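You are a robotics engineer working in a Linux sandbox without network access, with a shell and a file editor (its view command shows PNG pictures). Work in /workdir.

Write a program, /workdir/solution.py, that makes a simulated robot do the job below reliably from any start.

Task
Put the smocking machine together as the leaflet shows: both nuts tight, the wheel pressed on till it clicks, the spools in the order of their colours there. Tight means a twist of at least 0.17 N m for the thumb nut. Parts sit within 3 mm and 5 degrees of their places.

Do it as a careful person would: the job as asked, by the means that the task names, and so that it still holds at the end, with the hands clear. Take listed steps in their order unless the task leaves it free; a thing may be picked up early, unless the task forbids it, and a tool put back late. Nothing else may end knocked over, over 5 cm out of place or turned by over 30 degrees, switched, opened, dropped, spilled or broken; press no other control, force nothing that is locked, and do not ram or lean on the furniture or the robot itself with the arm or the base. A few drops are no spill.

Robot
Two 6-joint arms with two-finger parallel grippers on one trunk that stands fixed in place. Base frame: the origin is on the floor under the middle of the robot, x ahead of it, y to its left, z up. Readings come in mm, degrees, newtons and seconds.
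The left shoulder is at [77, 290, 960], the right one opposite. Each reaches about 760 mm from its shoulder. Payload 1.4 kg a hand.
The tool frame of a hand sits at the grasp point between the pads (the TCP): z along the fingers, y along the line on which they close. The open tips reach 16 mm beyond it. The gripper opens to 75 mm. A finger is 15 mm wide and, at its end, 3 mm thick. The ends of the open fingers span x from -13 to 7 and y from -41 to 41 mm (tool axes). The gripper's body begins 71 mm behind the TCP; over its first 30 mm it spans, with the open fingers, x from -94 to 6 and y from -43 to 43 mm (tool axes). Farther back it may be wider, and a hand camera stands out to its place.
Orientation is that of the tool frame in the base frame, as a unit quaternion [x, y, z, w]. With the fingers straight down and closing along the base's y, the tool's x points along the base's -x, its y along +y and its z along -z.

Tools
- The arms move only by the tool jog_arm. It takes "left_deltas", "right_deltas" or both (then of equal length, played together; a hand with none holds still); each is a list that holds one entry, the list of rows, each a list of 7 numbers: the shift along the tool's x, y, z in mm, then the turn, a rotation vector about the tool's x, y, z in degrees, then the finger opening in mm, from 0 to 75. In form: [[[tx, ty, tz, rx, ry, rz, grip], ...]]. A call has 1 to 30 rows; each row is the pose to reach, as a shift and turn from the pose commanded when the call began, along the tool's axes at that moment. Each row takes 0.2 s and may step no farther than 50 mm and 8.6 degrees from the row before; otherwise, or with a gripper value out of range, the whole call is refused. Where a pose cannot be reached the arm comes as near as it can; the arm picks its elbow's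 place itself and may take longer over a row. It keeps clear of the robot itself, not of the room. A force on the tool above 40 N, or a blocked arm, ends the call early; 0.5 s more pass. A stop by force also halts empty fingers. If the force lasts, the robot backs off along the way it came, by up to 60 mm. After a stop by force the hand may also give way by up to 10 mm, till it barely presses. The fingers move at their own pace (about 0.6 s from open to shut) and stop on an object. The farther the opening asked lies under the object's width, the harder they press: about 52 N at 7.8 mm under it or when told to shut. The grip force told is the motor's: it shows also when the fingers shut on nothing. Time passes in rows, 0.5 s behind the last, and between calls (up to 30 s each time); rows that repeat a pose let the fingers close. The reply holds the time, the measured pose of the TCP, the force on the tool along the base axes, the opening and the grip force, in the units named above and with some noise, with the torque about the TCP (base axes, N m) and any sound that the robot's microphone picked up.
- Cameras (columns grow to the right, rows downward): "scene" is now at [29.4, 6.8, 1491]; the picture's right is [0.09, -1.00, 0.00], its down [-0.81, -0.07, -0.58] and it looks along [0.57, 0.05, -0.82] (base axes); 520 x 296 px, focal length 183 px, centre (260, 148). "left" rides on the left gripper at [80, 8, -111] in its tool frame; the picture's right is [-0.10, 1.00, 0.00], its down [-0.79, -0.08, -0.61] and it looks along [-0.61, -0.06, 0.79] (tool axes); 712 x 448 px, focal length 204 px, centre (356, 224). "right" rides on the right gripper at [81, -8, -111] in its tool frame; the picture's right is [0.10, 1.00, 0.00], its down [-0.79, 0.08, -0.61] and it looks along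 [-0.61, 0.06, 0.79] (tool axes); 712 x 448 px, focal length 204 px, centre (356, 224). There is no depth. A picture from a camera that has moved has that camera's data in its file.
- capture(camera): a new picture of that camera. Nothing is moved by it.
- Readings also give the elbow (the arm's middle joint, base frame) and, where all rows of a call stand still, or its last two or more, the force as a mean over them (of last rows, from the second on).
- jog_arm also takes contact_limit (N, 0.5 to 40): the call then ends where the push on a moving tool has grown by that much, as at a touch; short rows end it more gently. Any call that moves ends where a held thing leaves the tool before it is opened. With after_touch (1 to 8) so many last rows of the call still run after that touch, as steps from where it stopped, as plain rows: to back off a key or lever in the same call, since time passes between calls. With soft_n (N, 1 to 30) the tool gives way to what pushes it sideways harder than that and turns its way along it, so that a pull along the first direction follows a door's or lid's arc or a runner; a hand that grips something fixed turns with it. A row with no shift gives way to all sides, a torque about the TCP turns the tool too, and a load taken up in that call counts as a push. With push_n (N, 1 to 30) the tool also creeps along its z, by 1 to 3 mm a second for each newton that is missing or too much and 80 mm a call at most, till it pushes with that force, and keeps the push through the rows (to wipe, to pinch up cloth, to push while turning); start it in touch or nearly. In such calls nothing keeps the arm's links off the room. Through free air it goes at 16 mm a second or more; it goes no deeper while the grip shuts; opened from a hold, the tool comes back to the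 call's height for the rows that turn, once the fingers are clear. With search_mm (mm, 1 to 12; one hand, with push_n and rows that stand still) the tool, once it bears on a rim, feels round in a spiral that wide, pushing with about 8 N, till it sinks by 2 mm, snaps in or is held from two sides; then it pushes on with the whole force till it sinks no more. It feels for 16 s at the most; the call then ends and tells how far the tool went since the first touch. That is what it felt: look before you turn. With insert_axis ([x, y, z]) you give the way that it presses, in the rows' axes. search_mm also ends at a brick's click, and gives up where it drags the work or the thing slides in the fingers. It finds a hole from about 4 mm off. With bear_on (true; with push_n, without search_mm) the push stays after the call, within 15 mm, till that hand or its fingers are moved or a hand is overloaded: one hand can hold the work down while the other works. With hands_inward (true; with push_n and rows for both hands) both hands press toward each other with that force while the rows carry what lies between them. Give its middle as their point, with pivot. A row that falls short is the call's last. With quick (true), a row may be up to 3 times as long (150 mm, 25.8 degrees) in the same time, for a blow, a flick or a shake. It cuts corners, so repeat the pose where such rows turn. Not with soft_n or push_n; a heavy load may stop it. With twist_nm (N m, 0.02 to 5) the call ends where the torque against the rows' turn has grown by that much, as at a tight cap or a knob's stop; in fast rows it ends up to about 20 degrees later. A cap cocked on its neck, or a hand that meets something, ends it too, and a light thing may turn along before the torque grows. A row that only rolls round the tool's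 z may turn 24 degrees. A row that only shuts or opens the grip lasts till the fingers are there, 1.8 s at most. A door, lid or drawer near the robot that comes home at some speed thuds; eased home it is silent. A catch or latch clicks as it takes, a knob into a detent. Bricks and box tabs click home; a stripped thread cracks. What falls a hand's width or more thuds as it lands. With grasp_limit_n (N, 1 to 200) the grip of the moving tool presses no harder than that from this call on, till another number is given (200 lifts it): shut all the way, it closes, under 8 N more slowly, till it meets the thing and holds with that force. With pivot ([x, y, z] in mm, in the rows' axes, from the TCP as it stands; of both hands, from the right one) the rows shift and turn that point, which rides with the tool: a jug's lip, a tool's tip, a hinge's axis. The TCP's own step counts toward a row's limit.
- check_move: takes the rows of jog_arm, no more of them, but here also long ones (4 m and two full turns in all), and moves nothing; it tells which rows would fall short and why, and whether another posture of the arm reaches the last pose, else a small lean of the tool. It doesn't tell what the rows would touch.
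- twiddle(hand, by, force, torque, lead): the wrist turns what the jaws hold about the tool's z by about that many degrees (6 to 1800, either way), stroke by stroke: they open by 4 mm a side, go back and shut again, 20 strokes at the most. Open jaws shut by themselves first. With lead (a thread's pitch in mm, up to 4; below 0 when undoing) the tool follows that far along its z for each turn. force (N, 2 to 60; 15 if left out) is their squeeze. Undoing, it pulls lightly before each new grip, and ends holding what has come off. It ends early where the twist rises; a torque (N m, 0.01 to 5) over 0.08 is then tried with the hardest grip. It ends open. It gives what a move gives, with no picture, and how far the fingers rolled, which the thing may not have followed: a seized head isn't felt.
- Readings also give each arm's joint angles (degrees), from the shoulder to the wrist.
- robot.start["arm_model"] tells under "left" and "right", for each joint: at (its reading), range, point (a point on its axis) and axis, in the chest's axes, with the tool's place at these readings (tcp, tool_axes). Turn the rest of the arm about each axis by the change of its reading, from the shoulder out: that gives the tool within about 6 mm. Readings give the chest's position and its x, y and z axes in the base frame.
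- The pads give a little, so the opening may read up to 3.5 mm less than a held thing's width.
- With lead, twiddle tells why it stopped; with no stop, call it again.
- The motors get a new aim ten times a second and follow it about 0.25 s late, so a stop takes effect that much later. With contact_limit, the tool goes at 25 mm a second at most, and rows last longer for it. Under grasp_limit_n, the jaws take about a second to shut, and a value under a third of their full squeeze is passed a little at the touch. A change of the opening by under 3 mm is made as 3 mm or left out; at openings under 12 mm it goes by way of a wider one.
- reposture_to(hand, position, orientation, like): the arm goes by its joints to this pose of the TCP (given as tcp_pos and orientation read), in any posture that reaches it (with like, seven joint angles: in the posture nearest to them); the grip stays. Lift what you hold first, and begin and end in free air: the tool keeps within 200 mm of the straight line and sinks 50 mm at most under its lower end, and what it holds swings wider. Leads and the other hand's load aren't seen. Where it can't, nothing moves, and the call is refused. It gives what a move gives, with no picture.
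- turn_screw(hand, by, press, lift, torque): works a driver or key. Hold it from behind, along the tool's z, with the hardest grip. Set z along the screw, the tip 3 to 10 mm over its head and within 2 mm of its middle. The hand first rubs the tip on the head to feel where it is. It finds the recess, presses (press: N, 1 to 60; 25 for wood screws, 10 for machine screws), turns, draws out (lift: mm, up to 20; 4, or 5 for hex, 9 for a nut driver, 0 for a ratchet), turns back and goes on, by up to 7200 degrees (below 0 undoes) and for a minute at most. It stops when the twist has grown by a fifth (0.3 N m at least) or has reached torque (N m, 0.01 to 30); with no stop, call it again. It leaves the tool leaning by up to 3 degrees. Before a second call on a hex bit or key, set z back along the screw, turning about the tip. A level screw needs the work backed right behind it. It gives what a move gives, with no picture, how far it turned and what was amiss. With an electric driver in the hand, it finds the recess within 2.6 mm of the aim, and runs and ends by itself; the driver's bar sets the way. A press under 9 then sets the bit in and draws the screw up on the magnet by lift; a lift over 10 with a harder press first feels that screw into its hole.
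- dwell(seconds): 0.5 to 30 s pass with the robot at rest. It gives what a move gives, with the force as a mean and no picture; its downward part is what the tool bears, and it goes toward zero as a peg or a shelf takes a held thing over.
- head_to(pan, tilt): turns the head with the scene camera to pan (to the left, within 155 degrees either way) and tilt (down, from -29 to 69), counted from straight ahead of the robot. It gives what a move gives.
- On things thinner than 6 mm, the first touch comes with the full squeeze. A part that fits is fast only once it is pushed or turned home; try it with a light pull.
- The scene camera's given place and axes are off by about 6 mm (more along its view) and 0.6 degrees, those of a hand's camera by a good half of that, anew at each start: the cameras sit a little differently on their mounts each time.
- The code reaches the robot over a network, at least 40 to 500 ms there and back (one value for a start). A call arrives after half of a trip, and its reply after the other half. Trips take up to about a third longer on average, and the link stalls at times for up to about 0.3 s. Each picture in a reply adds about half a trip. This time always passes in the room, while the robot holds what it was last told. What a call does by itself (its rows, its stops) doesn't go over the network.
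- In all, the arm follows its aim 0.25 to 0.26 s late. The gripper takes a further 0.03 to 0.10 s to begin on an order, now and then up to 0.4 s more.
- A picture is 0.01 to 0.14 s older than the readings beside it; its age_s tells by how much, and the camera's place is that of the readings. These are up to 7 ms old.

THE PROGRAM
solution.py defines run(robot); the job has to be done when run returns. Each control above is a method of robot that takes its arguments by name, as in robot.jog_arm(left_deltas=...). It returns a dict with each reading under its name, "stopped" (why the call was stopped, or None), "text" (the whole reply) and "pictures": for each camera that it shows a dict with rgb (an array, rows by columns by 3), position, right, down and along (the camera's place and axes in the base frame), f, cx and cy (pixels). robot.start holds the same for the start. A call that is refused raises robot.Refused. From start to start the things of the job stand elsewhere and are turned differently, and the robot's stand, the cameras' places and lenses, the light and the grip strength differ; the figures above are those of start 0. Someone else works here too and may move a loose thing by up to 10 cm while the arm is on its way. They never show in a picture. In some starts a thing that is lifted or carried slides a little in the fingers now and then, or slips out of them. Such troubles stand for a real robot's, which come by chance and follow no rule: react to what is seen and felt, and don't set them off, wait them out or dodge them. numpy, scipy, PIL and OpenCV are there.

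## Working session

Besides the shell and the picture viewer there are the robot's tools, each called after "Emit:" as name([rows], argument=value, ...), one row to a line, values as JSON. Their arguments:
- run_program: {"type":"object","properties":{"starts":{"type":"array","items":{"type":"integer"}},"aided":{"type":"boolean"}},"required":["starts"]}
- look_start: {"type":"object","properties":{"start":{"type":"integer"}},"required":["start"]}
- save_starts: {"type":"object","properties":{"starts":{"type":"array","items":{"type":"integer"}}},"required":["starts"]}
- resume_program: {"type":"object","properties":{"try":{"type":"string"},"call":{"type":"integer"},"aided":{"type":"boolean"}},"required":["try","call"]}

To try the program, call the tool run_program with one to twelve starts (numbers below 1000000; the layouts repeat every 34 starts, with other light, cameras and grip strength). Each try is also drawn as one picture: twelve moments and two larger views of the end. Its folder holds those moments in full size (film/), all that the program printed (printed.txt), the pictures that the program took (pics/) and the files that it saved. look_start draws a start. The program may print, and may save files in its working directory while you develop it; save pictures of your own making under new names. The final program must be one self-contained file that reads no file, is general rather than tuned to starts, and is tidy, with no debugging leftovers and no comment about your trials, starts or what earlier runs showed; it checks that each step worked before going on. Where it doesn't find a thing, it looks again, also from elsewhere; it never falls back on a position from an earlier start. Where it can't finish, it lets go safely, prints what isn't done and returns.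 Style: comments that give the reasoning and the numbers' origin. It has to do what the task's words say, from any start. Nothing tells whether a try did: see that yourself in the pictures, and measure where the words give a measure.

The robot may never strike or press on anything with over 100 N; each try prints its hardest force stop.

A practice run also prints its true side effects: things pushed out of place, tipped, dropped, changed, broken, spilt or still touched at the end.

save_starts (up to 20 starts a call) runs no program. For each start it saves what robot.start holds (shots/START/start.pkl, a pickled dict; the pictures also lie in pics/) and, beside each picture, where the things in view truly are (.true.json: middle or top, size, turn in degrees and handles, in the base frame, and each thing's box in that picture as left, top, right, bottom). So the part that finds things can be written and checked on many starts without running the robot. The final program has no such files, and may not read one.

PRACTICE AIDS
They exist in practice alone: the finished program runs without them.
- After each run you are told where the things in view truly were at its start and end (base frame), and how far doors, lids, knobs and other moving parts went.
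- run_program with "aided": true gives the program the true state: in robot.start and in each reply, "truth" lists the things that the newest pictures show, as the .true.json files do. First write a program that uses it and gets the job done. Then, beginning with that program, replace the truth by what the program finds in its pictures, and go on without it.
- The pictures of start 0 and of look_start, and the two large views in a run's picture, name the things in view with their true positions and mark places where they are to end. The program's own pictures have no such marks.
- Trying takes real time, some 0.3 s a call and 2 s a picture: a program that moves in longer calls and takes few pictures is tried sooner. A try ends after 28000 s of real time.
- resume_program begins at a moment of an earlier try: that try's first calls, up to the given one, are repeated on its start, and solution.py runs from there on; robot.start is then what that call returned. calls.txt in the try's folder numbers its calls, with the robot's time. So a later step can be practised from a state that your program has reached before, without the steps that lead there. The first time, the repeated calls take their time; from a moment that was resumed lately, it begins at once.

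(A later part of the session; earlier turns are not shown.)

```bash
cd /workdir; cat src/g_arm.py src/h_leaflet.py
```

```text
from f_hand import *
# ----------------------------------------------------------------------------
# An arm that learns its own errors from its camera and allows for its joints' softness and friction
# ----------------------------------------------------------------------------

# Measured on the arm, joint by joint. A link trails its motor's reading by the backlash (degrees, with a scatter) and by
# a share FLEX of the motor's own lag. In all, friction holds it some degrees behind its command, and a load bends it
# away at so many N m for each degree.
BACKLASH = np.array([0.07, 0.0, 0.0, 0.02, 0.07, 0.04])
BACKLASH_SCATTER = np.array([0.07, 0.04, 0.05, 0.1, 0.1, 0.1])
FLEX = np.array([0.28, 0.28, 0.2, 0.04, 0.04, 0.04])
FRICTION = np.array([0.08, 0.28, 0.13, 0.5, 0.45, 0.48])
STIFFNESS = np.array([5.0, 5.0, 5.4, 0.68, 0.18, 0.175])
# How far off the readings may be before any picture: the joints' zeros (degrees), the shoulder's place against the
# board and the fingers' against the wrist (mm and degrees each). They cover the "some millimetres and 2 to 6 degrees"
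# of the robot's description and the error of the scene camera that finds the board.
DOUBT = np.r_[0.5, 1.2, 0.8, 3.5, 1.5, 3.5, 18, 14, 7, 0.5, 1.2, 1.0, 1, 1, 1.5, 0.3, 0.3, 0.3, BACKLASH_SCATTER]
# What is allowed for when a picture does not fit: the board may have been pushed, or the posture is a new one.
JOLT = np.r_[np.full(6, 0.4), 5, 5, 2, 0, 0, 0.5, np.zeros(12)]
VIEW_HEIGHT = 872.0  # with the TCP at this height the fingertips pass 20 mm over the tallest part, found or not
ZEROS, STAND, FINGERS, SLACK = (slice(k, k + 6) for k in range(0, 24, 6))


class Trouble(Exception):
    """A step did not go as it should; the caller looks again and tries anew."""


def jog(aims, **options):
    """One call that commands joint angles row by row, given for one arm or both. Falling short is Trouble."""
    robot = next(iter(aims)).robot
    try:
        reply = robot.jog_arm(**{arm.name + "_deltas": arm.rows(rows) for arm, rows in aims.items()}, **options)
    except robot.Refused as refusal:
        raise Trouble("a move was refused: %s" % refusal) from None
    for why in [arm.moved(reply, rows[-1]) for arm, rows in aims.items()]:
        if why:
            raise Trouble(why)


class Arm:
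    def __init__(self, robot, name):
        self.robot, self.name, self.side = robot, name, 1 if name == "left" else -1
        self.site, self.world = np.eye(4), None
        self.error, self.covariance = np.zeros(24), np.diag(DOUBT ** 2)
        self.read(robot.start)
        self.q, self.play = self.motors.copy(), np.zeros(6)  # the links' angles, and the backlash that is taken up
        self.aim, self.opening = self.q.copy(), FULL_OPENING  # what is commanded
        self.mount = inv(forward(self.side, self.q)) @ View(robot.start["pictures"][name]).told
        self.thing = self.gripped = self.grasp = None  # what is held; its pose in the tool frame, as gripped and as seen last
        self.hold, self.held_width = None, 0.0  # the number of that grasp, and the opening that it gave
        self.load = 0.0  # N of its weight that the arm bears
        self.heard = ""  # the sounds during its calls
        self.free_moves = 0

    def read(self, reply):
        """Joint readings come in tenths of a degree, which is 0.8 mm at the tool; the tool's reading sharpens them."""
        q = np.delete(np.array(reply[self.name + "_joint angles"], float), 2)
        told = pose(reply[self.name + "_tcp_pos"], Rotation.from_quat(reply[self.name + "_orientation"]).as_matrix())
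        J, W = jacobian(self.side, q), belief(0.1, 0.07)
        self.motors = q + np.linalg.solve(J.T @ W @ J + np.eye(6) / 0.04 ** 2, J.T @ W @ gap(told, forward(self.side, q)))
        self.width = reply[self.name + "_gripper_width"]
        self.force = np.array(reply.get(self.name + "_mean force", reply[self.name + "_force"]), float)
        self.moment = np.array(reply[self.name + "_moment"], float)

    # Where the hand truly is

    def frames(self, error):
        at = pose(shoulder(self.side))
        return nudge(self.site @ at, error[STAND]) @ inv(at), nudge(np.eye(4), error[FINGERS])

    def tool(self, q=None, error=None):
        """The tool's true pose in the board's frame at the joint angles q."""
        q, error = self.q if q is None else q, self.error if error is None else error
        stand, fingers = self.frames(error)
        return stand @ forward(self.side, q + error[ZEROS] + error[SLACK]) @ fingers

    def joints(self, T):
        """The joint angles at which the tool truly is at T (one pose or many)."""
        stand, fingers = self.frames(self.error)
        q = backward(self.side, inv(stand) @ T @ inv(fingers))
        return q - self.error[ZEROS] - self.error[SLACK]

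    def camera_slopes(self, error):
        camera = self.tool(error=error) @ self.mount
        return camera, np.array([gap(self.tool(error=error + 0.01 * e) @ self.mount, camera) / 0.01 for e in np.eye(24)]).T

    def picture(self):
        view = View(self.robot.capture(camera=self.name)["pictures"][self.name])
        view.riders = [(hand_screen(self.width), inv(self.mount))]
        return view

    def look(self):
        """Takes a picture, locates its camera by the board, then the machine's base, which lies loose, and then the
        camera again by both. From that it learns its errors (an iterated Kalman filter)."""
        view, world = self.picture(), self.world
        prior, J = self.camera_slopes(self.error)
        unmodelled, others = belief(0.15, 0.04), [t.body for t in world.loose()]
        if self.thing:
            others.append((self.thing.kind.shape, self.tool() @ self.grasp))
        tries = []
        for covariance in (self.covariance, self.covariance + np.diag(JOLT ** 2)):
            information = np.linalg.inv(J @ covariance @ J.T + np.linalg.inv(unmodelled))
            tries.append((locate_camera(view, [world.board], prior, information, others + world.machine()), information, covariance))
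            if tries[0][0].share > 0.72:
                break
        fit, information, covariance = tries[-1] if tries[-1][0].share > 1.1 * tries[0][0].share else tries[0]
        view.T, view.located = fit.T, fit.share > 0.5 and fit.found > 150
        note = "%.2f %d" % (fit.share, fit.found)  # DEV
        view.base_seen = view.located and follow_base(view, world, others)
        if view.base_seen:
            fit = fit_camera([(view, [world.board] + world.machine())], fit.T, prior, information, others, (1.5, 1, 0.8))
        if view.located:
            H = fit.information - information
            H -= H @ np.linalg.solve(H + unmodelled, H)
            error, known = self.error, np.linalg.inv(covariance)
            for _ in range(2):
                camera, J = self.camera_slopes(error)
                error = error + np.linalg.solve(known + J.T @ H @ J, J.T @ H @ gap(fit.T, camera) + known @ (self.error - error))
            self.error, self.covariance = error, np.linalg.inv(known + J.T @ H @ J)
        view.T = fit.T if view.located else prior
        trace("look", self.name, note, "%.2f %d" % (fit.share, fit.found), gap(fit.T, prior))  # DEV
        return view

    def find_mount(self):
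        """The camera may sit several millimetres off its given place, most along its view. The fingers' outlines at
        three openings tell where it is. False if they are not clear."""
        sights = []
        for opening in (FULL_OPENING, 50.0, 25.0):
            self.set_fingers(opening)
            view = self.picture()
            view.riders = []
            sights.append((view, [(finger_outlines(self.width), np.eye(4))]))
        information = belief((2.5, 2.5, 6), 0.35, self.mount)
        starts = [self.mount @ pose(shift) for shift in itertools.product((-3, 3), (0,), (-9, 0, 9))]
        fit = max((fit_camera(sights, T, self.mount, information, spreads=(6, 4, 2.5, 1.5, 1, 0.8)) for T in starts), key=lambda f: f.found)
        trace("mount", self.name, "%.2f" % fit.share, gap(fit.T, self.mount))  # DEV
        self.set_fingers(FULL_OPENING)
        if fit.share > 0.6:
            self.mount = fit.T
        return fit.share > 0.6

    # Moving

    def slopes(self, q, at=0 * Z):
        """The Jacobian in the board's axes for the point `at` of the tool frame."""
        return np.kron(np.eye(2), self.site[:3, :3]) @ jacobian(self.side, q, forward(self.side, q)[:3, :3] @ at)

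    def give(self, q, force, torque=0 * Z, at=0 * Z):
        """How far the command must lie beyond the joints q for the tool to exert this force (N) and torque (N m)."""
        return self.slopes(q, at).T @ np.r_[np.degrees(force) / 1000, torque] / STIFFNESS

    def neutral(self, q):
        """The command under which the joints would rest at q if they had no friction."""
        return q + self.give(q, Z * self.load)

    def rows(self, aims):
        back = inv(forward(self.side, self.aim))
        steps = [back @ forward(self.side, aim) for aim in aims]
        return [[np.r_[T[:3, 3], rotvec(T), self.opening].tolist() for T in steps]]

    def moved(self, reply, aim):
        """Takes note of a call that commanded `aim` last. Returns why it fell short, if it did."""
        before = self.motors
        self.read(reply)
        self.heard += " " + str(reply.get("heard") or "")
        why = reply["stopped"] or next((str(v) for k, v in reply.items() if k.startswith(self.name + " hand out of reach")), None)
        self.aim = np.array(self.motors if why else aim)  # after a stop the robot commands the pose that it has got to
        self.play = np.clip(self.play + self.motors - before, -BACKLASH, BACKLASH)
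        self.q = self.motors - self.play - FLEX * (self.aim - self.motors)
        # What the pictures told of the backlash's scatter fades as the joints move.
        kept = np.r_[np.ones(18), 0.9 * np.exp(-np.abs(self.motors - before) / 0.5)]
        self.error = self.error * kept
        self.covariance = self.covariance * np.outer(kept, kept) + np.diag((1 - kept ** 2) * DOUBT ** 2)
        return why

    def send(self, aims, opening=None, **options):
        self.opening = self.opening if opening is None else float(opening)
        jog({self: aims}, **options)

    def commands(self, path):
        """Commands that make the joints follow the path: each leads its joint by its friction. Also returns how
        far each joint goes on its last way."""
        held, aims, run = self.q.copy(), [], np.zeros(6)
        for q in path:
            moving = (np.abs(q - held) > 0.15 * FRICTION) | ((q - held) * run > 0)
            step = np.where(moving, q - held, 0)
            run = np.where(step * run < 0, step, run + step)
            held = held + step
            aims.append(self.neutral(held) + FRICTION * np.sign(run))
        return aims, run

    def follow(self, path, pace=40.0, opening=None):
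        """Goes along a path of joint angles, easing in and out, at `pace` mm a row at most. Returns how far each
        joint went on its last way."""
        path = np.vstack([self.q, path])
        poses = [forward(self.side, q) for q in path]
        steps = np.array([gap(b, a) for a, b in zip(poses, poses[1:])])
        length = np.maximum(np.linalg.norm(steps[:, :3], axis=1), np.linalg.norm(steps[:, 3:], axis=1) * 40 / 6) / pace
        length = np.r_[0, np.cumsum(length + 1e-6)]
        ends = np.linspace(0, length[-1], int(length[-1] / 17) + 2)
        for start, end in zip(ends, ends[1:]):
            count = int(1.5 * (end - start)) + 3
            t = np.arange(1, count + 1) / count
            along = start + (end - start) * t * t * (3 - 2 * t)
            aims, run = self.commands(np.array([np.interp(along, length, joint) for joint in path.T]).T)
            self.send(aims + aims[-1:], opening)
        return run

    def line(self, T):
        """Joint angles along the straight way from here to the pose T."""
        start = self.tool()
        step = gap(T, start)
        count = int(max(norm(step[:3]) / 4, norm(step[3:]) / 2)) + 1
        path = self.joints(np.array([nudge(start, step * k / count) for k in range(1, count + 1)]))
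        if spare(path).min() < min(0, spare(self.q)) - 3:
            raise Trouble("the %s arm does not reach there" % self.name)
        return path

    def slide(self, T, pace=8.0, opening=None):
        self.follow(self.line(T), pace, opening)

    def nearly(self, T, at, slack=0.4):
        """Joint angles that bring the tool's point `at` exactly where the pose T has it. The wrist's joints stick
        and then jump by some 0.4 degrees, so they stay as they are if they are that near; the others make up for it."""
        q = self.joints(T)
        q[3:] = np.where(np.abs(q - self.q) < slack, self.q, q)[3:]
        for _ in range(2):
            q[:3] += np.linalg.solve(self.slopes(q, at)[:3, :3], apply(T, at) - apply(self.tool(q), at))
        return q

    def steer(self, T, at=TIP_MIDDLE):
        self.follow([self.nearly(T, at)], 4.0)

    def settle(self, T, tolerance, at=TIP_MIDDLE):
        """Each move scatters anew by a millimetre or two, so this steers until the point `at` is near enough to its
        place in the pose T, getting less strict as it goes on."""
        for tries in range(9):
            miss = apply(self.tool(), at) - apply(T, at)
            trace("  miss", miss)  # DEV
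            if norm(miss) < tolerance * (1 + tries / 6):
                return
            self.steer(T, at)

    def set_fingers(self, opening, **options):
        self.send([self.aim] * 3, opening, **options)

    def ease(self):
        """Rows that take the command back to where the joints are, so that the tool presses on nothing."""
        aim = self.neutral(self.q)
        return list(np.linspace(self.aim, aim, 2 + int(np.abs(aim - self.aim).max() / 3))[1:]) + [aim]

    # Travelling

    def raised(self, q, height):
        """Joint angles on the way straight up from q, as far as the joints allow."""
        poses = np.array([shifted(self.tool(q), Z * h) for h in np.linspace(0, height, int(height / 8) + 2)])
        path = self.joints(poses)
        path[:, 1] -= 0.5 * np.maximum(JOINT_RANGE[2, 0] - path[:, 2], 0)  # a bent elbow lowers the hand
        path = path.clip(*JOINT_RANGE.T)
        path[0] = q
        return path

    def room(self, relief, path, opening, wider):
        """The least spare height of the hand, and of what it holds, along a path."""
        poses = np.array([self.tool(q) for q in path])
        room = HAND_CLOUD.clearance(relief, poses, opening, wider=wider).min()
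        if self.thing:
            room = min(room, relief.clearance(apply(poses @ self.grasp, self.thing.kind.cloud), wider).min())
        return room

    def travel(self, goal, opening=None):
        """Goes up, across and down to the joint angles `goal`, no higher than it takes to pass well over all
        things: a part that slips out then does not fall far."""
        relief, widest = self.world.relief(), max(self.opening, opening or 0) if not self.thing else self.width
        low, high = (self.tool(q)[2, 3] for q in (self.q, goal))
        for level in max(min(low, high), VIEW_HEIGHT if self.world.lost() else 0) + np.arange(0, 300, 12):
            up, down = self.raised(self.q, max(level - low, 0)), self.raised(goal, max(level - high, 0))[::-1]
            across = np.linspace(up[-1], down[0], int(np.abs(down[0] - up[-1]).max() / 1.2) + 2)
            if self.room(relief, across, widest, 12) > 10:
                break
        else:
            raise Trouble("the %s arm finds no free way" % self.name)
        run = self.follow(np.vstack([up, across, down]), 24.0 if self.thing else 40.0, opening)
        self.learn_command(run)

    def learn_command(self, run):
        """Rows count from the commanded pose, which no reading tells. But a joint that has run on in free air trails
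        its command by just its friction, so the mean of what is left over is the error of self.aim."""
        more = self.aim - self.neutral(self.q) - FRICTION * np.sign(run)
        self.free_moves += 1
        self.aim = self.aim - np.where(np.abs(run) > 2 * FRICTION + 0.5, more.clip(-2, 2), 0) / min(self.free_moves + 0.5, 16)

    def park(self):
        """Goes high up in front of its own shoulder, out of the other arm's way and of the scene camera's view."""
        goal = backward(self.side, pointing((330, 400 * self.side, 950), 0, 0))
        if not self.world:
            self.learn_command(self.follow(np.linspace(self.q, goal, 10)))
        elif np.abs(self.q - goal).max() > 8:
            self.travel(goal)
from g_arm import *
# ----------------------------------------------------------------------------
# The leaflet
# ----------------------------------------------------------------------------

LEAFLET = leaflet_shape()
DRAWN_THREADS = np.linspace((-63.7, 43.3), (-8.1, 25.5), 5)  # the spools in its drawing of the finished machine


def find_leaflet(view):
    """The leaflet's pose from a picture that shows all of it somewhere behind the board, or None."""
    poses = np.array([pose((x, y, TABLE), rot(Z, yaw)) for yaw in range(-36, 37, 3) for x in range(140, 380, 5) for y in range(-350, 300, 5)])
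    points, tangents = LEAFLET.rows[::6, :3], LEAFLET.rows[::6, 3:6]
    scores = np.concatenate([view.match(apply(T, points), tangents @ T[:, :3, :3].swapaxes(1, 2), LEAFLET.rows[::6, 6], 1.5)
                             for T in np.array_split(poses, 50)])
    fits = [fit_thing([view], LEAFLET, poses[k], poses[k], belief((10, 10, 2), (0.5, 0.5, 3)), spreads=(2, 1.4, 1, 0.8))
            for k in distinct(scores, poses[:, :3, 3], 12, 4)]
    fit = max(fits, key=lambda f: f.found)
    trace("leaflet", fit.T[:3, 3], rotvec(fit.T), "%.2f" % fit.share)  # DEV
    return fit.T if fit.share > 0.5 else None


def drawn_colours(view, T):
    """The threads' colours in the drawing on the leaflet at T, from the left and against its paper, or None if the
    view does not show them."""
    fit = fit_thing([view], LEAFLET, T, T, belief(2, 0.5), spreads=(2, 1.4, 1, 0.8))
    spread = np.mgrid[-2:2.1:0.5, -2:2.1:0.5].reshape(2, -1).T
    dabs = [apply(fit.T, on_leaflet(places)) for places in [spread * 3 + (-70, 70)] + list(spread + DRAWN_THREADS[:, None])]
    trace("drawing", "%.2f" % fit.share, gap(fit.T, T), sharpness(view, np.vstack(dabs)).min(), view.hidden(np.vstack(dabs), []).any())  # DEV
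    if fit.share < 0.45 or sharpness(view, np.vstack(dabs)).min() < 0.45 or view.hidden(np.vstack(dabs), []).any():
        return None
    paper, *threads = [np.median(shade(view, points), axis=0) for points in dabs]
    return np.array(threads) - paper


def match_colours(drawn, seen):
    """For each drawn colour the number of the seen one that it is. Print and thread differ in shade, so each set
    is first centred and scaled by itself, in brightness (which counts least) and two colour differences."""
    def standard(colours):
        x = np.array(colours) @ [[0.3, 1, 0.5], [0.5, -1, 0.5], [0.2, 0, -1]]
        x = np.tanh((x - np.median(x, axis=0)) / [0.6, 0.25, 0.25])
        return (x - x.mean(0)) / x.std(0) * [0.3, 1, 1]

    drawn, seen = standard(drawn), standard(seen)
    trace("colours", np.sort([((drawn - seen[list(o)]) ** 2).sum() for o in itertools.permutations(range(5))])[:3])  # DEV
    return min(itertools.permutations(range(len(seen))), key=lambda order: ((drawn - seen[list(order)]) ** 2).sum())
```

```bash
cd /workdir; cat src/i_plan.py src/j_carry.py
```

```text
from h_leaflet import *
# ----------------------------------------------------------------------------
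# Choosing the arm and the grasp, and the stops on the way where one grasp does not serve both ends
# ----------------------------------------------------------------------------

# From the wrist's pitch joint to the fingertips. A push along this line does not bend the soft wrist.
STIFF_LINE = unit([44, 0, 256])
HOVER = 12.0  # mm over a part from which it is looked at
PICK_ROOM, RELEASE_ROOM = 8.0, 5.0  # mm by which the fingers open past a part's width, at the least


class Station:
    """A pose in which a part is taken or left, and what each way of holding it there costs (inf: can't be done).
    way: the line along which it comes and goes; care: how much a stiff push along that line matters."""

    def __init__(self, kind, T, way=Z * 30, room=PICK_ROOM, care=1.0, allowed=None):
        self.kind, self.T, self.way, self.room, self.care, self.allowed = kind, T, way, room, care, allowed
        self.tools = (T @ kind.alike)[:, None] @ kind.grasps  # by likeness of the part and by grasp
        self.costs, self.checked = None, False

    def rate(self, arms, relief):
        self.costs = np.full((len(arms), *self.tools.shape[:2]), np.inf)
        likely = (self.tools[..., 2, 2] < -0.35) & (np.abs(self.tools[..., 2, 1]) < 0.55)
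        if self.allowed:
            likely &= self.allowed(self.tools)
        like, grasp = np.nonzero(likely)
        tools = self.tools[like, grasp]
        clear = self.clearance(relief, tools, grasp, rough=True) >= 0
        like, grasp, tools = like[clear], grasp[clear], tools[clear]
        off_line = np.degrees(np.arccos(np.clip(-(tools[:, :3, :3] @ STIFF_LINE) @ unit(self.way), -1, 1)))
        cost = self.kind.costs[grasp] / 2 + self.care * (off_line / 40) ** 2 + 12 * tools[:, 2, 1] ** 2
        over = tools.copy()
        over[:, 2, 3] += self.rise(tools) + HOVER
        for costs, arm in zip(self.costs, arms):
            q = arm.joints(np.array([tools, shifted(tools, self.way), over]))
            left = spare(q).min(0)
            # The straighter the elbow, the more the hand scatters toward and away from the shoulder.
            strain = (np.maximum(22 - left, 0) / 12) ** 2 + self.care * (np.maximum(70 - q[0, :, 2], 0) / 40) ** 2
            costs[like, grasp] = np.where(left > 2, cost + strain, np.inf)
        return self

    def rise(self, tools):
        """How far the fingertips have to rise to be level with the part's top."""
        return apply(self.T, self.kind.corners)[:, 2].max() - apply(tools, [TIP_MIDDLE])[..., 0, 2]

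    def clearance(self, relief, tools, grasp, **options):
        """The fingers sweep from the part's width out to the opening that lets it in."""
        clearance = np.zeros(len(tools))
        for width in np.unique(self.kind.widths[grasp]):
            for some in np.array_split(np.flatnonzero(self.kind.widths[grasp] == width), len(tools) // 200 + 1):
                clearance[some] = np.min([HAND_CLOUD.clearance(relief, tools[some], width + more, **options)
                                          for more in (0, self.room)], axis=0)
        return clearance

    def check(self, relief):
        """Strikes out what the rough check let through, and marks down what passes narrowly."""
        like, grasp = np.nonzero(np.isfinite(self.costs).any(0))
        tools = self.tools[like, grasp]
        roomy = self.clearance(relief, tools, grasp, wider=3) >= 0
        like, grasp, tools = like[~roomy], grasp[~roomy], tools[~roomy]
        self.costs[:, like, grasp] += np.where(self.clearance(relief, tools, grasp) >= 0, 0.7, np.inf)
        self.checked = True
        return self


class Move:
    """One carry: the arm, the grasp's number, and the part's pose (of its likenesses) at both ends."""

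    def __init__(self, arms, start, end):
        total = start.costs.min(1) + end.costs.min(1)
        k, self.grasp = np.unravel_index(total.argmin(), total.shape)
        self.arm, self.cost, self.end = arms[k], total.min(), end
        self.taken, self.left = (s.T @ s.kind.alike[s.costs[k, :, self.grasp].argmin()] for s in (start, end))


def free_spots(radius, relief, arms, count):
    """Places on the mat with room all round a part of that radius: the best few for each arm, and for both."""
    x, y = np.meshgrid(np.arange(-170, 110, 10.0), np.arange(-380, 381, 10.0))
    spots = np.c_[x.ravel(), y.ravel(), np.full(x.size, MAT)]
    inside = ((spots[:, :2] > BOARD[0] + radius + 12) & (spots[:, :2] < BOARD[1] - radius - 12)).all(1)
    crowding = sum(relief.height(spots, radius + room) > MAT + 1 for room in (8, 16, 25, 40, 60))
    spots, crowding = spots[inside & (crowding < 5)], crowding[inside & (crowding < 5)]
    # An arm has the widest choice of postures some 380 mm from its shoulder.
    reach = [np.abs(np.linalg.norm((spots - apply(arm.site, shoulder(arm.side)))[:, :2], axis=1) - 380) for arm in arms]
    return spots[sorted({k for r in reach + [np.max(reach, axis=0)] if len(r) for k in distinct(-r - 30 * crowding, spots, 60, count)})]


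def stops(kind, relief, arms, count):
    """Stations at which a part may be put down on the way. It may be let go leaning a little, and drops flat."""
    for rest in kind.rests:
        footprint = (kind.corners @ rest.T)[:, :2]
        middle = (footprint.min(0) + footprint.max(0)) / 2
        turns = 1 if kind.round and abs(rest[2, 2]) > 0.9 else 12 if len(kind.flips) > 1 else 24
        for spot, k in itertools.product(free_spots(int(np.linalg.norm(footprint - middle, axis=1).max()), relief, arms, count), range(turns)):
            R = rot(Z, 15 * k)
            yield Station(kind, kind.resting(R @ rest, *spot - R @ np.r_[middle, 0]), care=1.5).rate(arms, relief)


def next_move(thing, goal, arms, relief):
    """The first carry of the cheapest series, of three at most, that brings the part to the goal station."""
    start = Station(thing.kind, thing.T).rate(arms, relief).check(relief)
    goal.rate(arms, relief).check(relief)
    direct, extra = Move(arms, start, goal), 9.0  # what one more carry costs
    if direct.cost < extra + 3:
        return direct
    between = list(stops(thing.kind, relief, arms, 1))
    while between:
        first, last = (s.costs.min(1).ravel() for s in (start, goal))
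        costs = np.array([s.costs.min(1).ravel() for s in between])
        to, onward = (costs + first).min(1) + extra, (costs + last).min(1)
        second = (costs + onward[:, None]).min(0) + extra
        totals = np.array([to + onward, to + (costs + second).min(1)])
        hops, k = np.unravel_index(totals.argmin(), totals.shape)
        if totals.min() >= direct.cost:
            break
        series = [k, (costs + costs[k] + onward[:, None]).min(1).argmin()][:hops + 1]
        if all(between[n].checked for n in series):
            move = Move(arms, start, between[k])
            move.cost = totals.min()
            return move
        for n in series:
            if not between[n].checked:
                between[n].check(relief)
    if not np.isfinite(direct.cost):
        raise Trouble("no grasp brings the %s to its place" % thing.kind.name)
    return direct


def move_aside(start, arms, relief):
    """The cheapest carry from the start station to any free spot, if it can be the usual way up."""
    for count in (1, 5):
        moves = [Move(arms, start, stop) for stop in stops(start.kind, relief, arms, count)]
        for move in sorted(moves, key=lambda m: m.cost - 4 * start.kind.upright(m.end.T))[:20]:
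            move = Move(arms, start, move.end.check(relief))
            if np.isfinite(move.cost):
                return move
    raise Trouble("there is no way to put the %s aside" % start.kind.name)
from i_plan import *
# ----------------------------------------------------------------------------
# Taking, holding and leaving a part
# ----------------------------------------------------------------------------


def sight(arm, thing, doubt=3.0):
    """Looks at a part that lies still, and corrects its place. Returns the view."""
    view, others = arm.look(), arm.world.bodies(but=thing)
    spreads = (5, 3.5, 2.5, 1.5, 1, 0.8) if doubt > 1.5 else (2, 1.4, 1, 0.8)
    fit = fit_thing([view], thing.kind.shape, thing.T, thing.T, resting_belief(thing.leaning or thing.fitted, doubt), others, spreads)
    trace("sight", thing.kind.name, "%.2f %d" % (fit.share, fit.found), gap(fit.T, thing.T), arm.robot.true(thing.kind, fit.T))  # DEV
    arm.robot.show(view, [(thing.kind.shape, fit.T)], others)  # DEV
    if not view.located or fit.share < 0.45:
        thing.lost = not thing.fitted
        raise Trouble("the %s is not where it was" % thing.kind.name)
    thing.T = fit.T
    return view


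def between_pads(grasp, planned):
    """The pose in the tool frame that shut pads give to a part at `grasp`: they centre it and turn it flat to
    them. `planned` is the tool's pose in the part's frame, which tells the faces that they meet."""
    middle = apply(grasp @ planned, TIP_MIDDLE)
    grasp = turned(grasp, middle, swing(grasp[:3, :3] @ planned[:3, 1], Y))
    return shifted(grasp, -Y * middle[1])


def slack(tool, T, level, upright, turn):
    """The information matrix of the pose T of a part between the pads: at the fingertips it may have shifted by
    `level` and `upright` mm and turned by `turn` degrees, but only in the pads' plane."""
    lever = np.eye(6)
    lever[:3, 3:] = np.radians(np.cross(apply(tool, TIP_MIDDLE - 3 * Z) - T[:3, 3], np.eye(3)))
    return lever.T @ (belief((level, level, upright), turn) + belief((1e3, 0.15, 1e3), (0.2, 1e3, 0.2), tool)) @ lever


def past(tool, thing, more):
    """The tool drawn up, square to the line on which the fingers close, until their tips are `more` over the part."""
    above = apply(thing.T, thing.kind.corners)[:, 2].max() - apply(tool, TIP_MIDDLE)[2]
    return shifted(tool, unit(Z - tool[:3, 1] * tool[2, 1]) * (above + more))


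def take(arm, thing, move):
    """Goes to the part, looks at it from just above, grips it, and notes how it lies in the hand."""
    kind, world, relief = thing.kind, arm.world, arm.world.relief(but=thing)
    planned, width = kind.grasps[move.grasp], kind.widths[move.grasp]
    thing.T = move.taken
    opening = next((width + room for room in (20, 16, 12) if width + room <= FULL_OPENING
                    and HAND_CLOUD.clearance(relief, thing.T @ planned, width + room + 3) >= 0), width + PICK_ROOM)
    arm.travel(arm.joints(past(thing.T @ planned, thing, HOVER)).clip(*JOINT_RANGE.T), opening)
    view = sight(arm, thing)
    if norm(thing.T[:3, 3] - move.taken[:3, 3]) > 5 or check_loose([view], world):
        raise Trouble("things have moved about the %s" % kind.name)
    arm.slide(past(thing.T @ planned, thing, 4))
    sight(arm, thing, 1.0)
    arm.slide(thing.T @ planned, 5.0)
    arm.settle(thing.T @ planned, 1.0)
    # While the part stands on its support, that fixes its distance from the camera better than its size does.
    tool = sight(arm, thing, 1.0).T @ inv(arm.mount)
    arm.set_fingers(0.0, grasp_limit_n=200)
    trace("  width", arm.width, width, arm.force)  # DEV
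    if not -4.5 < arm.width - width < 1.5:  # the pads give by up to 3.5 mm
        arm.set_fingers(opening)
        thing.lost = not thing.fitted
        raise Trouble("the fingers did not get hold of the %s" % kind.name)
    arm.thing, arm.hold, arm.held_width, arm.load, thing.held = thing, move.grasp, arm.width, kind.weight, True
    arm.gripped = arm.grasp = between_pads(inv(tool) @ thing.T, planned)


def lift(arm):
    """Draws the held part straight up until it is clear of what it stood in."""
    cloud = apply(arm.tool() @ arm.grasp, arm.thing.kind.cloud)
    arm.slide(shifted(arm.tool(), Z * (6 - min(arm.world.relief().clearance(cloud, 3), 0))), 4.0)


def check_hold(arm, free=True):
    """Looks at the held part, and returns its pose as seen and the view. In free air it may have slid down or turned
    between the pads. One view tells little of distance, so that is believed only if it fits clearly better."""
    kind, view = arm.thing.kind, arm.look()
    tool, others = view.T @ inv(arm.mount), arm.world.bodies()
    prior = tool @ arm.gripped
    fit = fit_thing([view], kind.shape, prior, prior, slack(tool, prior, 0.3, 0.4, 0.4), others, (1.5, 1, 0.8))
    note = "%.2f %d" % (fit.share, fit.found); arm.robot.held(arm, view, free)  # DEV
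    if free and fit.share < 0.75:
        starts = [shifted(turned(prior, apply(tool, TIP_MIDDLE), rot(tool[:3, 1], turn)), Z * rise)
                  for rise, turn in itertools.product((0, -3.5, -7), (0, -10, 10))]
        fits = [fit_thing([view], kind.shape, T, prior, slack(tool, prior, 0.8, 4, 8), others) for T in starts]
        slid = max(fits, key=lambda f: f.share)
        note += " alt %.2f %d %s" % (slid.share, slid.found, gap(slid.T, prior).round(1))  # DEV
        if slid.share > max(fit.share + 0.12, 0.55) and slid.found > fit.found + 15:
            fit, arm.gripped = slid, inv(tool) @ slid.T
            note += " SLID"  # DEV
    trace("  hold", note, gap(fit.T, prior).round(1), arm.width, arm.force, arm.robot.true(kind, fit.T))  # DEV
    arm.robot.show(view, [(kind.shape, fit.T)] + arm.world.machine(), [], fit.T)  # DEV
    if free and fit.share < 0.25 or abs(arm.width - arm.held_width) > 3:
        raise Trouble("the %s does not sit in the fingers as it should" % kind.name)
    arm.grasp = inv(tool) @ fit.T
    return fit.T, view


def push(arm, T, foot, force, radius=0.0, way=-Z):
    """Brings the held part to the pose T and bears on along `way` with `force`. Meanwhile the hand circles by `radius`
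    and turns a little to and fro, so that the part's point `foot` finds its way."""
    tool = T @ inv(arm.grasp)
    at = apply(arm.grasp, foot)
    goal = arm.nearly(tool, at)
    count = 2 + int(norm(gap(tool, arm.tool())[:3]) / 4)
    aims = arm.commands(np.linspace(arm.q, goal, count + 1)[1:])[0]
    press = arm.give(goal, way * force, at=at)
    aims.append(aims[-1] + press / 2)
    slopes, centre = arm.slopes(goal, at), arm.neutral(goal) + press
    for k in range(1, 14) if radius else []:
        step = radius * np.r_[rot(way, 60 * k) @ np.roll(way, 1), way * np.sin(k * np.pi / 2) / 4]
        aims.append(centre + np.linalg.solve(slopes, step * min(k / 4, 1, (14 - k) / 4)))
    arm.send(aims + [centre] * 2)


def release(arm):
    """Takes the strain off the held part, lets go of it and draws the fingers up past it."""
    thing, tool, relief = arm.thing, arm.tool(), arm.world.relief()
    opening = next((arm.width + room for room in (16, 12, 9) if arm.width + room <= FULL_OPENING
                    and HAND_CLOUD.clearance(relief, tool, arm.width + room + 2) >= 0), arm.width + RELEASE_ROOM + 1)
    arm.load = 0.0
    arm.send(arm.ease())
    if not thing.fitted:
        thing.T = arm.tool() @ arm.grasp
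    thing.held, thing.leaning, arm.thing = False, False, None
    arm.set_fingers(min(opening, FULL_OPENING))
    arm.slide(past(tool, thing, 10), 5.0)


def put_down(arm, T):
    """Sets the held part on the mat at the pose T, and sees where it has come to rest."""
    thing = arm.thing
    arm.travel(arm.joints(shifted(T, Z * 10) @ inv(arm.grasp)).clip(*JOINT_RANGE.T))
    try:
        check_hold(arm)
    except Trouble:
        if arm.width < 3:  # if it is only held askew, it has to be put down all the more
            raise
    push(arm, T, 0 * Z, 2.0)
    release(arm)
    thing.T = thing.kind.resting(T[:3, :3], *thing.T[:2, 3], MAT)
    sight(arm, thing)
```

```bash
cd /workdir; cat src/k_seat.py src/l_nut.py src/m_wheel.py
```

```text
from j_carry import *
# ----------------------------------------------------------------------------
# Fitting a part into its place
# ----------------------------------------------------------------------------


class Place:
    """Where a part belongs, in the frame of the machine's base.
    way: the direction in which it goes in; rims: how far short of its pose it has to find its way into or onto something;
    depth: how far past a rim it is pushed to see whether it has; foot: the point of it that does so first, from the pose's origin;
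    stir: the radius in which it feels for the way; short: how far short it stops until it is screwed or pressed home."""

    def __init__(self, name, kind, T, rims, foot, stir, way=-Z, depth=4.0, short=0.0):
        self.name, self.kind, self.T, self.rims, self.foot, self.stir = name, kind, T, rims, T[:3, 3] + foot, stir
        self.way, self.depth, self.short = way, depth, short
        self.thing, self.done, self.failures = None, False, 0

    def station(self, world):
        # The wheel goes on sideways, where no hand has a stiff line; it is pushed by allowing for the wrist's give.
        care = 1.0 if self.kind is WHEEL else 4.0
        return Station(self.kind, world.base[1] @ self.T, -self.way * (self.rims[0] + 12), RELEASE_ROOM, care)


def places():
    """The leaflet's steps in their order. The heights follow from the parts' sizes: the drive roller lies on the
    bottom of the cheeks' slots, the blocks on its journals, the top roller on them, the straps on the cheeks."""
    axle, top = CHEEK_FOOT + CHEEK_SLOT + JOURNAL, CHEEK_FOOT + CHEEK_HEIGHT

    def pair(kind, x, z, *rest, **more):
        return [Place("%s %s" % (name, kind.name), kind, pose((x, side * SLOT_Y, z)), *rest, **more)
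                for name, side in (("right", -1), ("left", 1))]

    return [*pair(CHEEK, SLOT_X, CHEEK_FOOT, (12,), 0 * Z, 3),
            Place(DRIVE_ROLLER.name, DRIVE_ROLLER, pose((SLOT_X, 0, axle), LYING), (35,), 0 * Z, 0),
            *pair(BLOCK, SLOT_X, axle + 13, (27,), -7 * Z, 3),
            Place(TOP_ROLLER.name, TOP_ROLLER, pose((SLOT_X, 0, axle + 26), LYING), (9,), 0 * Z, 0),
            *pair(STRAP, SLOT_X, top + 4.3, (17.5, 7.7), (STUD_X, 0, -4.3), 3, depth=3.0),
            *pair(NUT, SLOT_X + STUD_X, top + 15.5, (8.7,), -6.7 * Z, 2.5, depth=2.0, short=6.6),
            Place(WHEEL.name, WHEEL, pose((SLOT_X, -110.2, axle), LYING), (10,), 7 * Y, 2.5, way=Y, depth=4.5, short=2.0),
            *[Place("spool %d from the left" % (k + 1), SPOOL, pose((PIN_X, y, BASE + 15)), (PIN_TOP - BASE,), -15 * Z, 2.5)
              for k, y in enumerate(PIN_Y)]]


def seat(arm, place, T):
    """Brings the held part into its place. T is that likeness of the place's pose which suits the grasp."""
    way, foot = place.way, apply(inv(T), place.foot)

    def target(short, offset=0 * Z):
        return shifted(arm.world.base[1] @ T, offset - way * short)

    def over(short, offset=0 * Z):
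        return target(short, offset) @ inv(arm.grasp)

    def shortfall(free=False):
        seen, view = check_hold(arm, free)
        if not view.base_seen:
            raise Trouble("the machine's base is not to be seen")
        return (apply(target(0), foot) - apply(seen, foot)) @ way

    def pass_rim(rim):
        for offset in [0 * Z, 0 * Z] + [1.2 * rot(way, angle) @ np.roll(way, 1) for angle in (0, 180, 90, 270)]:
            arm.slide(over(rim + 3.5, offset), 4.0)
            shortfall(free=rim == place.rims[0])
            push(arm, target(rim - place.depth, offset), foot, 3.0, place.stir, way)
            left = shortfall()
            trace("  rim", rim, offset, "%.1f" % left, arm.force, apply(arm.tool() @ arm.grasp, foot) - apply(target(left), foot))  # DEV
            if left < rim - 0.6 * place.depth:
                return left
        raise Trouble("the %s does not go in" % place.kind.name)

    def go_home(left):
        stalls = 0
        while stalls < 3:  # 12 mm at a time, so that a jam meets no more than some 25 N
            push(arm, target(max(left - 12, place.short)), foot, 3.0, max(place.stir, 1.5) if stalls else 0, way)
            before, left = left, shortfall()
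            trace("  seat", "%.1f" % left, arm.force)  # DEV
            if left < place.short + 1.5:
                return
            stalls += left > before - 3
        raise Trouble("the %s jams" % place.kind.name)

    arm.travel(arm.joints(over(place.rims[0] + 12)).clip(*JOINT_RANGE.T))
    shortfall(free=True)
    if spare(arm.joints(over(0))) < -1 or HAND_CLOUD.clearance(arm.world.relief(), over(place.short), arm.width) < -2.5:
        raise Trouble("the %s has slid too far in the fingers" % place.kind.name)
    try:
        go_home([pass_rim(rim) for rim in place.rims][-1])
    except Trouble:
        if arm.width > 3:
            arm.slide(over(place.rims[0] + 8), 4.0)
        raise
    if place.kind in (DRIVE_ROLLER, TOP_ROLLER):
        centre_roller(arm, place)


def centre_roller(arm, place):
    """A roller has some millimetres of play along its axis. Slides it to the middle, by itself or by its wheel."""
    for _ in range(4):
        T = check_hold(arm, free=False)[0]
        miss = apply(inv(arm.world.base[1]), T[:3, 3])[1] - place.T[1, 3]
        trace("  roller off", miss)  # DEV
        if abs(miss) < 1.0:
            break
        way = -arm.world.base[1][:3, 1] * np.sign(miss)
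        push(arm, shifted(T, way * abs(miss)), 0 * Z, 0.7, way=way)


def sits(views, world, thing):
    """Whether the views show a fitted part in its place, within the task's 3 mm and 5 degrees less the error of
    seeing; None if they show too little of it."""
    others = world.bodies(but=thing)
    views = best_views(views, apply(thing.T, thing.kind.corners.mean(0)), [], 3)
    starts = [shifted(thing.T, Z * height) for height in (0, 4, 8)]
    fit = best_fit([fit_thing(views, thing.kind.shape, T, T, belief((1.5, 1.5, 1), 2), others) for T in starts])
    miss = gap(fit.T, thing.T)
    trace("sits", thing.kind.name, "%.2f %d" % (fit.share, fit.visible), miss, thing.T[:3, 3])  # DEV
    return fit.share > 0.45 and norm(miss[:3]) < 2.5 and norm(miss[3:]) < 4.5 if fit.visible > 50 else None


def unfit(views, world, place):
    """Notes that a part is not in its place after all, and finds it if it only hangs askew there."""
    thing, place.thing, place.done = place.thing, None, False
    others = world.bodies(but=thing)
    tilts = np.array([0 * X, X, -X, Y, -Y]) * 12
    starts = [nudge(thing.T, np.r_[-place.way * short, tilt]) for short in (0, 5, 10, 16, 23) for tilt in tilts]
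    fit = best_fit([fit_thing(views, thing.kind.shape, T, T, belief(3, 8), others, (4, 2.5, 1.5, 1, 0.8)) for T in starts])
    trace("unfit", thing.kind.name, "%.2f %d" % (fit.share, fit.visible), gap(fit.T, thing.T))  # DEV
    thing.T, thing.fitted, thing.leaning, thing.lost = fit.T, False, True, fit.share < 0.55
from k_seat import *
# ----------------------------------------------------------------------------
# Screwing a nut down. The robot's own twiddle turns about the tool's z as it is read, which is degrees off and
# can't be stood upright at far places; so the strokes are made here, about the stud's true axis
# ----------------------------------------------------------------------------

PITCH = 1.0  # mm a turn, as the nut is seen to sink
STROKE, NUT_OPENING = 140, 36.0  # degrees that one call's rows can turn, and 6 mm of room on each side of the nut
TIGHT = 0.25  # N m: half as much again as the task's 0.17, for the torque is only reckoned from the motors


class Strokes:
    """An arm, the fingers' tilt, their tips' height over the nut's middle, and the azimuths (clockwise) of a stroke."""

    def __init__(self, arm, tilt, rise, centres, relief):
        self.arm, self.tilt, self.rise, self.cost = arm, tilt, rise, np.inf
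        azimuths = np.arange(180, -181, -5)
        tools = np.array([self.tools(centre, azimuths) for centre in centres])
        q = arm.joints(np.concatenate([tools, shifted(tools[:1], Z * 20)]))
        left = spare(q).min(0)
        for opening in (24, NUT_OPENING + 2):
            left[left > 4] *= HAND_CLOUD.clearance(relief, tools[-1, left > 4], opening) >= 0
        for first, count in itertools.product(range(len(azimuths)), range(7, STROKE // 5 + 2)):
            some = slice(first, first + count)
            if len(left[some]) == count and left[some].min() > 4:
                strain = (max(22 - left[some].min(), 0) / 15) ** 2 + (max(70 - q[0, some, 2].min(), 0) / 30) ** 2
                cost = 3 * STROKE / (5 * count - 5) + ((tilt - 15) / 25) ** 2 + rise / 2 + strain
                if cost < self.cost:
                    self.cost, self.start, self.end = cost, azimuths[first], azimuths[some][-1]

    def tools(self, centre, azimuths):
        return np.array([pointing(centre + Z * self.rise, azimuth, self.tilt) @ pose(-TIP_MIDDLE) for azimuth in azimuths])

    def turn(self, centre, start, end, opening, **options):
        """One call: the fingers shut or open, then the hand swings round the stud, easing in and out."""
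        count = min(int(abs(end - start) / 5.4) + 2, 27)
        t = np.arange(1, count + 1) / count
        aims = self.arm.commands(self.arm.joints(self.tools(centre, start + (end - start) * t * t * (3 - 2 * t))))[0]
        self.arm.send([self.arm.aim] + aims + aims[-1:] * 2, opening, **options)

    def make(self, centre, **options):
        """Turns the nut by one stroke, bearing on it with 2 N, and comes back open. Returns the twist that was
        reached, which is the limit's where that ended the stroke."""
        arm = self.arm
        arm.load = -2.0
        try:
            self.turn(centre, self.start, self.end, 0.0, **options)
            twist = arm.moment[2]
        except Trouble as stop:
            trace("  stop", stop, arm.moment)  # DEV
            if not ("twist_nm" in options and any(word in str(stop) for word in ("twist", "torque"))):
                raise
            twist = options["twist_nm"]
        finally:
            arm.load = 0.0
        middle = (self.start + self.end) / 2
        width, azimuth = arm.width, middle + wrap(heading(arm.tool()[:3, 1]) - 90 - middle)
        trace("  stroke", options, "%.2f %.2f" % (twist, arm.moment[2]), width, "%.0f" % azimuth, arm.force)  # DEV
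        if "twist_nm" in options:
            arm.send(arm.ease())
        self.turn(centre, azimuth, self.start, NUT_OPENING)
        if not 20 < width < 26.5:
            raise Trouble("the fingers did not get hold of the nut on its stud")
        return twist


def plan_strokes(arms, place):
    world = arms[0].world
    centres, relief = [place.thing.T[:3, 3], apply(world.base[1], place.T[:3, 3])], world.relief(but=place.thing)
    best = min((Strokes(arm, tilt, rise, centres, relief) for arm in arms for tilt in range(5, 61, 5) for rise in (-1.0, 0.5)),
               key=lambda strokes: strokes.cost)
    if not np.isfinite(best.cost):
        raise Trouble("no hand has room to turn the %s" % place.name)
    trace("strokes", best.arm.name, best.tilt, best.rise, best.start, best.end, best.cost)  # DEV
    return best


def tighten(strokes, place):
    """Runs the nut down under a light grip, which slips once it is seated, then turns it with a firm grip until
    the twist has twice reached the limit."""
    arm, nut, world = strokes.arm, place.thing, strokes.arm.world
    lead = PITCH * (strokes.start - strokes.end) / 360

    def measure(expected):
        """The nut's height over its seat, and its middle, as seen."""
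        view, home = arm.look(), world.base[1] @ place.T
        start = shifted(home, Z * expected)
        fit = fit_thing([view], NUT.shape, start, start, belief(1, 1), world.bodies(but=nut))
        trace("nut", "%.2f" % fit.share, fit.T[:3, 3] - home[:3, 3], arm.robot.true(NUT, fit.T, True))  # DEV
        if fit.share < 0.4:
            raise Trouble("the %s is not seen on its stud" % place.name)
        nut.T = shifted(home, Z * max(fit.T[2, 3] - home[2, 3], 0))
        return nut.T[2, 3] - home[2, 3], np.r_[(fit.T[:2, 3] + home[:2, 3]) / 2, nut.T[2, 3]]

    def start(centre):
        return strokes.tools(centre, [strokes.start])[0]

    arm.travel(arm.joints(shifted(start(nut.T[:3, 3]), Z * 18)), NUT_OPENING)
    arm.look()
    arm.slide(start(nut.T[:3, 3]))
    first = height = nut.T[2, 3] - place.T[2, 3]
    seated = stops = 0
    for count in range(int(16 / lead)):
        height, centre = measure(max(height - lead * (count > 0), 0))
        arm.settle(start(centre), 1.5)
        if height > 1.0 and count * lead < first + 1:  # heights are seen to about half a mm
            strokes.make(centre, grasp_limit_n=15)
            continue
        seated += lead * (height < 1.5)
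        tight = strokes.make(centre, grasp_limit_n=40 if seated < 1.5 + 2 * lead else 60, twist_nm=TIGHT) >= TIGHT
        stops = stops + 1 if tight else 0
        if stops == 2 or seated > 1.5 + 6 * lead:
            break
    height = measure(0)[0]
    arm.slide(shifted(arm.tool(), Z * 20))
    if height > 1.5 or stops < 2:
        raise Trouble("the %s does not come tight on its seat" % place.name)
    nut.T = world.base[1] @ place.T
from l_nut import *
# ----------------------------------------------------------------------------
# Pressing the wheel home. That takes up to 25 N, which would shove the machine across the mat, so the other hand
# bears against the far bearing block, in line with the push
# ----------------------------------------------------------------------------

TIP_CORNERS = box_corners((TIP_REAR, -2.5, TIP), (TIP_FRONT, 2.5, TIP))  # of the shut fingers
BLOCK_FACE = np.array([SLOT_X, SLOT_Y + 9.9, CHEEK_FOOT + 47])


def backing_pose(arm):
    """The tool's pose with a corner of its shut fingers on the left block's outer face, and that corner. The rest of
    the hand leans well away from the cheek, the wrist gives little, and the camera is high enough to see the board."""
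    face, relief, options = apply(arm.world.base[1], BLOCK_FACE), arm.world.relief(), []
    for azimuth, tilt, roll in itertools.product(range(-110, -39, 10), range(35, 71, 5), range(0, 360, 20)):
        R = pointing(0 * Z, azimuth, tilt)[:3, :3] @ rot(Z, roll)
        corner = TIP_CORNERS[(TIP_CORNERS @ R[1]).argmin()]
        tool = pose(face - R @ corner, R)
        q = arm.joints(np.array([tool, shifted(tool, 20 * Y), shifted(tool, 20 * Y + 30 * Z)]))
        hand = apply(tool, np.vstack(HAND_CLOUD.points(0, rough=True))) - face
        left, low = spare(q).min(), max(900 - (tool @ arm.mount)[2, 3], 0)
        if left > 8 and (hand[:, 1] > 0.3 * np.minimum(hand[:, 2], 50) - 4)[hand[:, 2] < 70].all():
            cost = (norm(arm.give(q[0], -20 * Y, at=corner)) / 10) ** 2 + (max(25 - left, 0) / 12) ** 2 + (low / 60) ** 2
            options.append((cost, tool, corner))
            options[-1] += ((azimuth, tilt, roll, left, low, cost),)  # DEV
    for _, tool, corner, *note in sorted(options, key=lambda option: option[0]):
        if HAND_CLOUD.clearance(relief, shifted(tool, 7 * Y), 0) >= 0:
            trace("backing", note); backing_pose.note = note[0]  # DEV
            return tool, corner
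    raise Trouble("the %s hand has no room behind the machine's left cheek" % arm.name)


def clicked(*arms):
    return any(sound in arm.heard for arm in arms for sound in ("snap", "click"))


def press_wheel(arm, other):
    """Both hands push toward each other, 4 N harder each time, until the wheel is heard to click."""
    backing, corner = backing_pose(other)
    other.travel(other.joints(shifted(backing, 20 * Y)), 0.0)
    other.look()
    other.slide(shifted(backing, 9 * Y))
    other.look()
    other.steer(shifted(backing, 6 * Y), corner)
    hub, held = arm.grasp[:3, 3], arm.q.copy()
    try:
        for force in range(3, 44, 4):
            drift = (apply(other.tool(), corner) - apply(backing, corner)) * [1, 0, 1]
            behind = other.nearly(shifted(backing, -0.7 * drift), corner)
            aims = {arm: arm.neutral(held) + arm.give(held, Y * force, at=hub),
                    other: other.neutral(behind) + other.give(behind, -Y * force, at=corner)}
            jog({a: list(np.linspace(a.aim, aim, 6)[1:]) + [aim] * 2 for a, aim in aims.items()})
            trace("  press", force, arm.force, other.force, gap(other.tool(), backing), gap(arm.tool(), arm.tool(held)), arm.heard.strip())  # DEV
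            if clicked(arm, other) or norm(arm.force) > 34:  # the robot stops at 40 N
                break
    finally:
        rest = {a: a.neutral(a.q) for a in (arm, other)}
        jog({a: list(np.linspace(a.aim, aim, 8)[1:]) + [aim] for a, aim in rest.items()})
        other.slide(shifted(other.tool(), 20 * Y))
    if not clicked(arm, other):
        raise Trouble("the wheel has not clicked")
```

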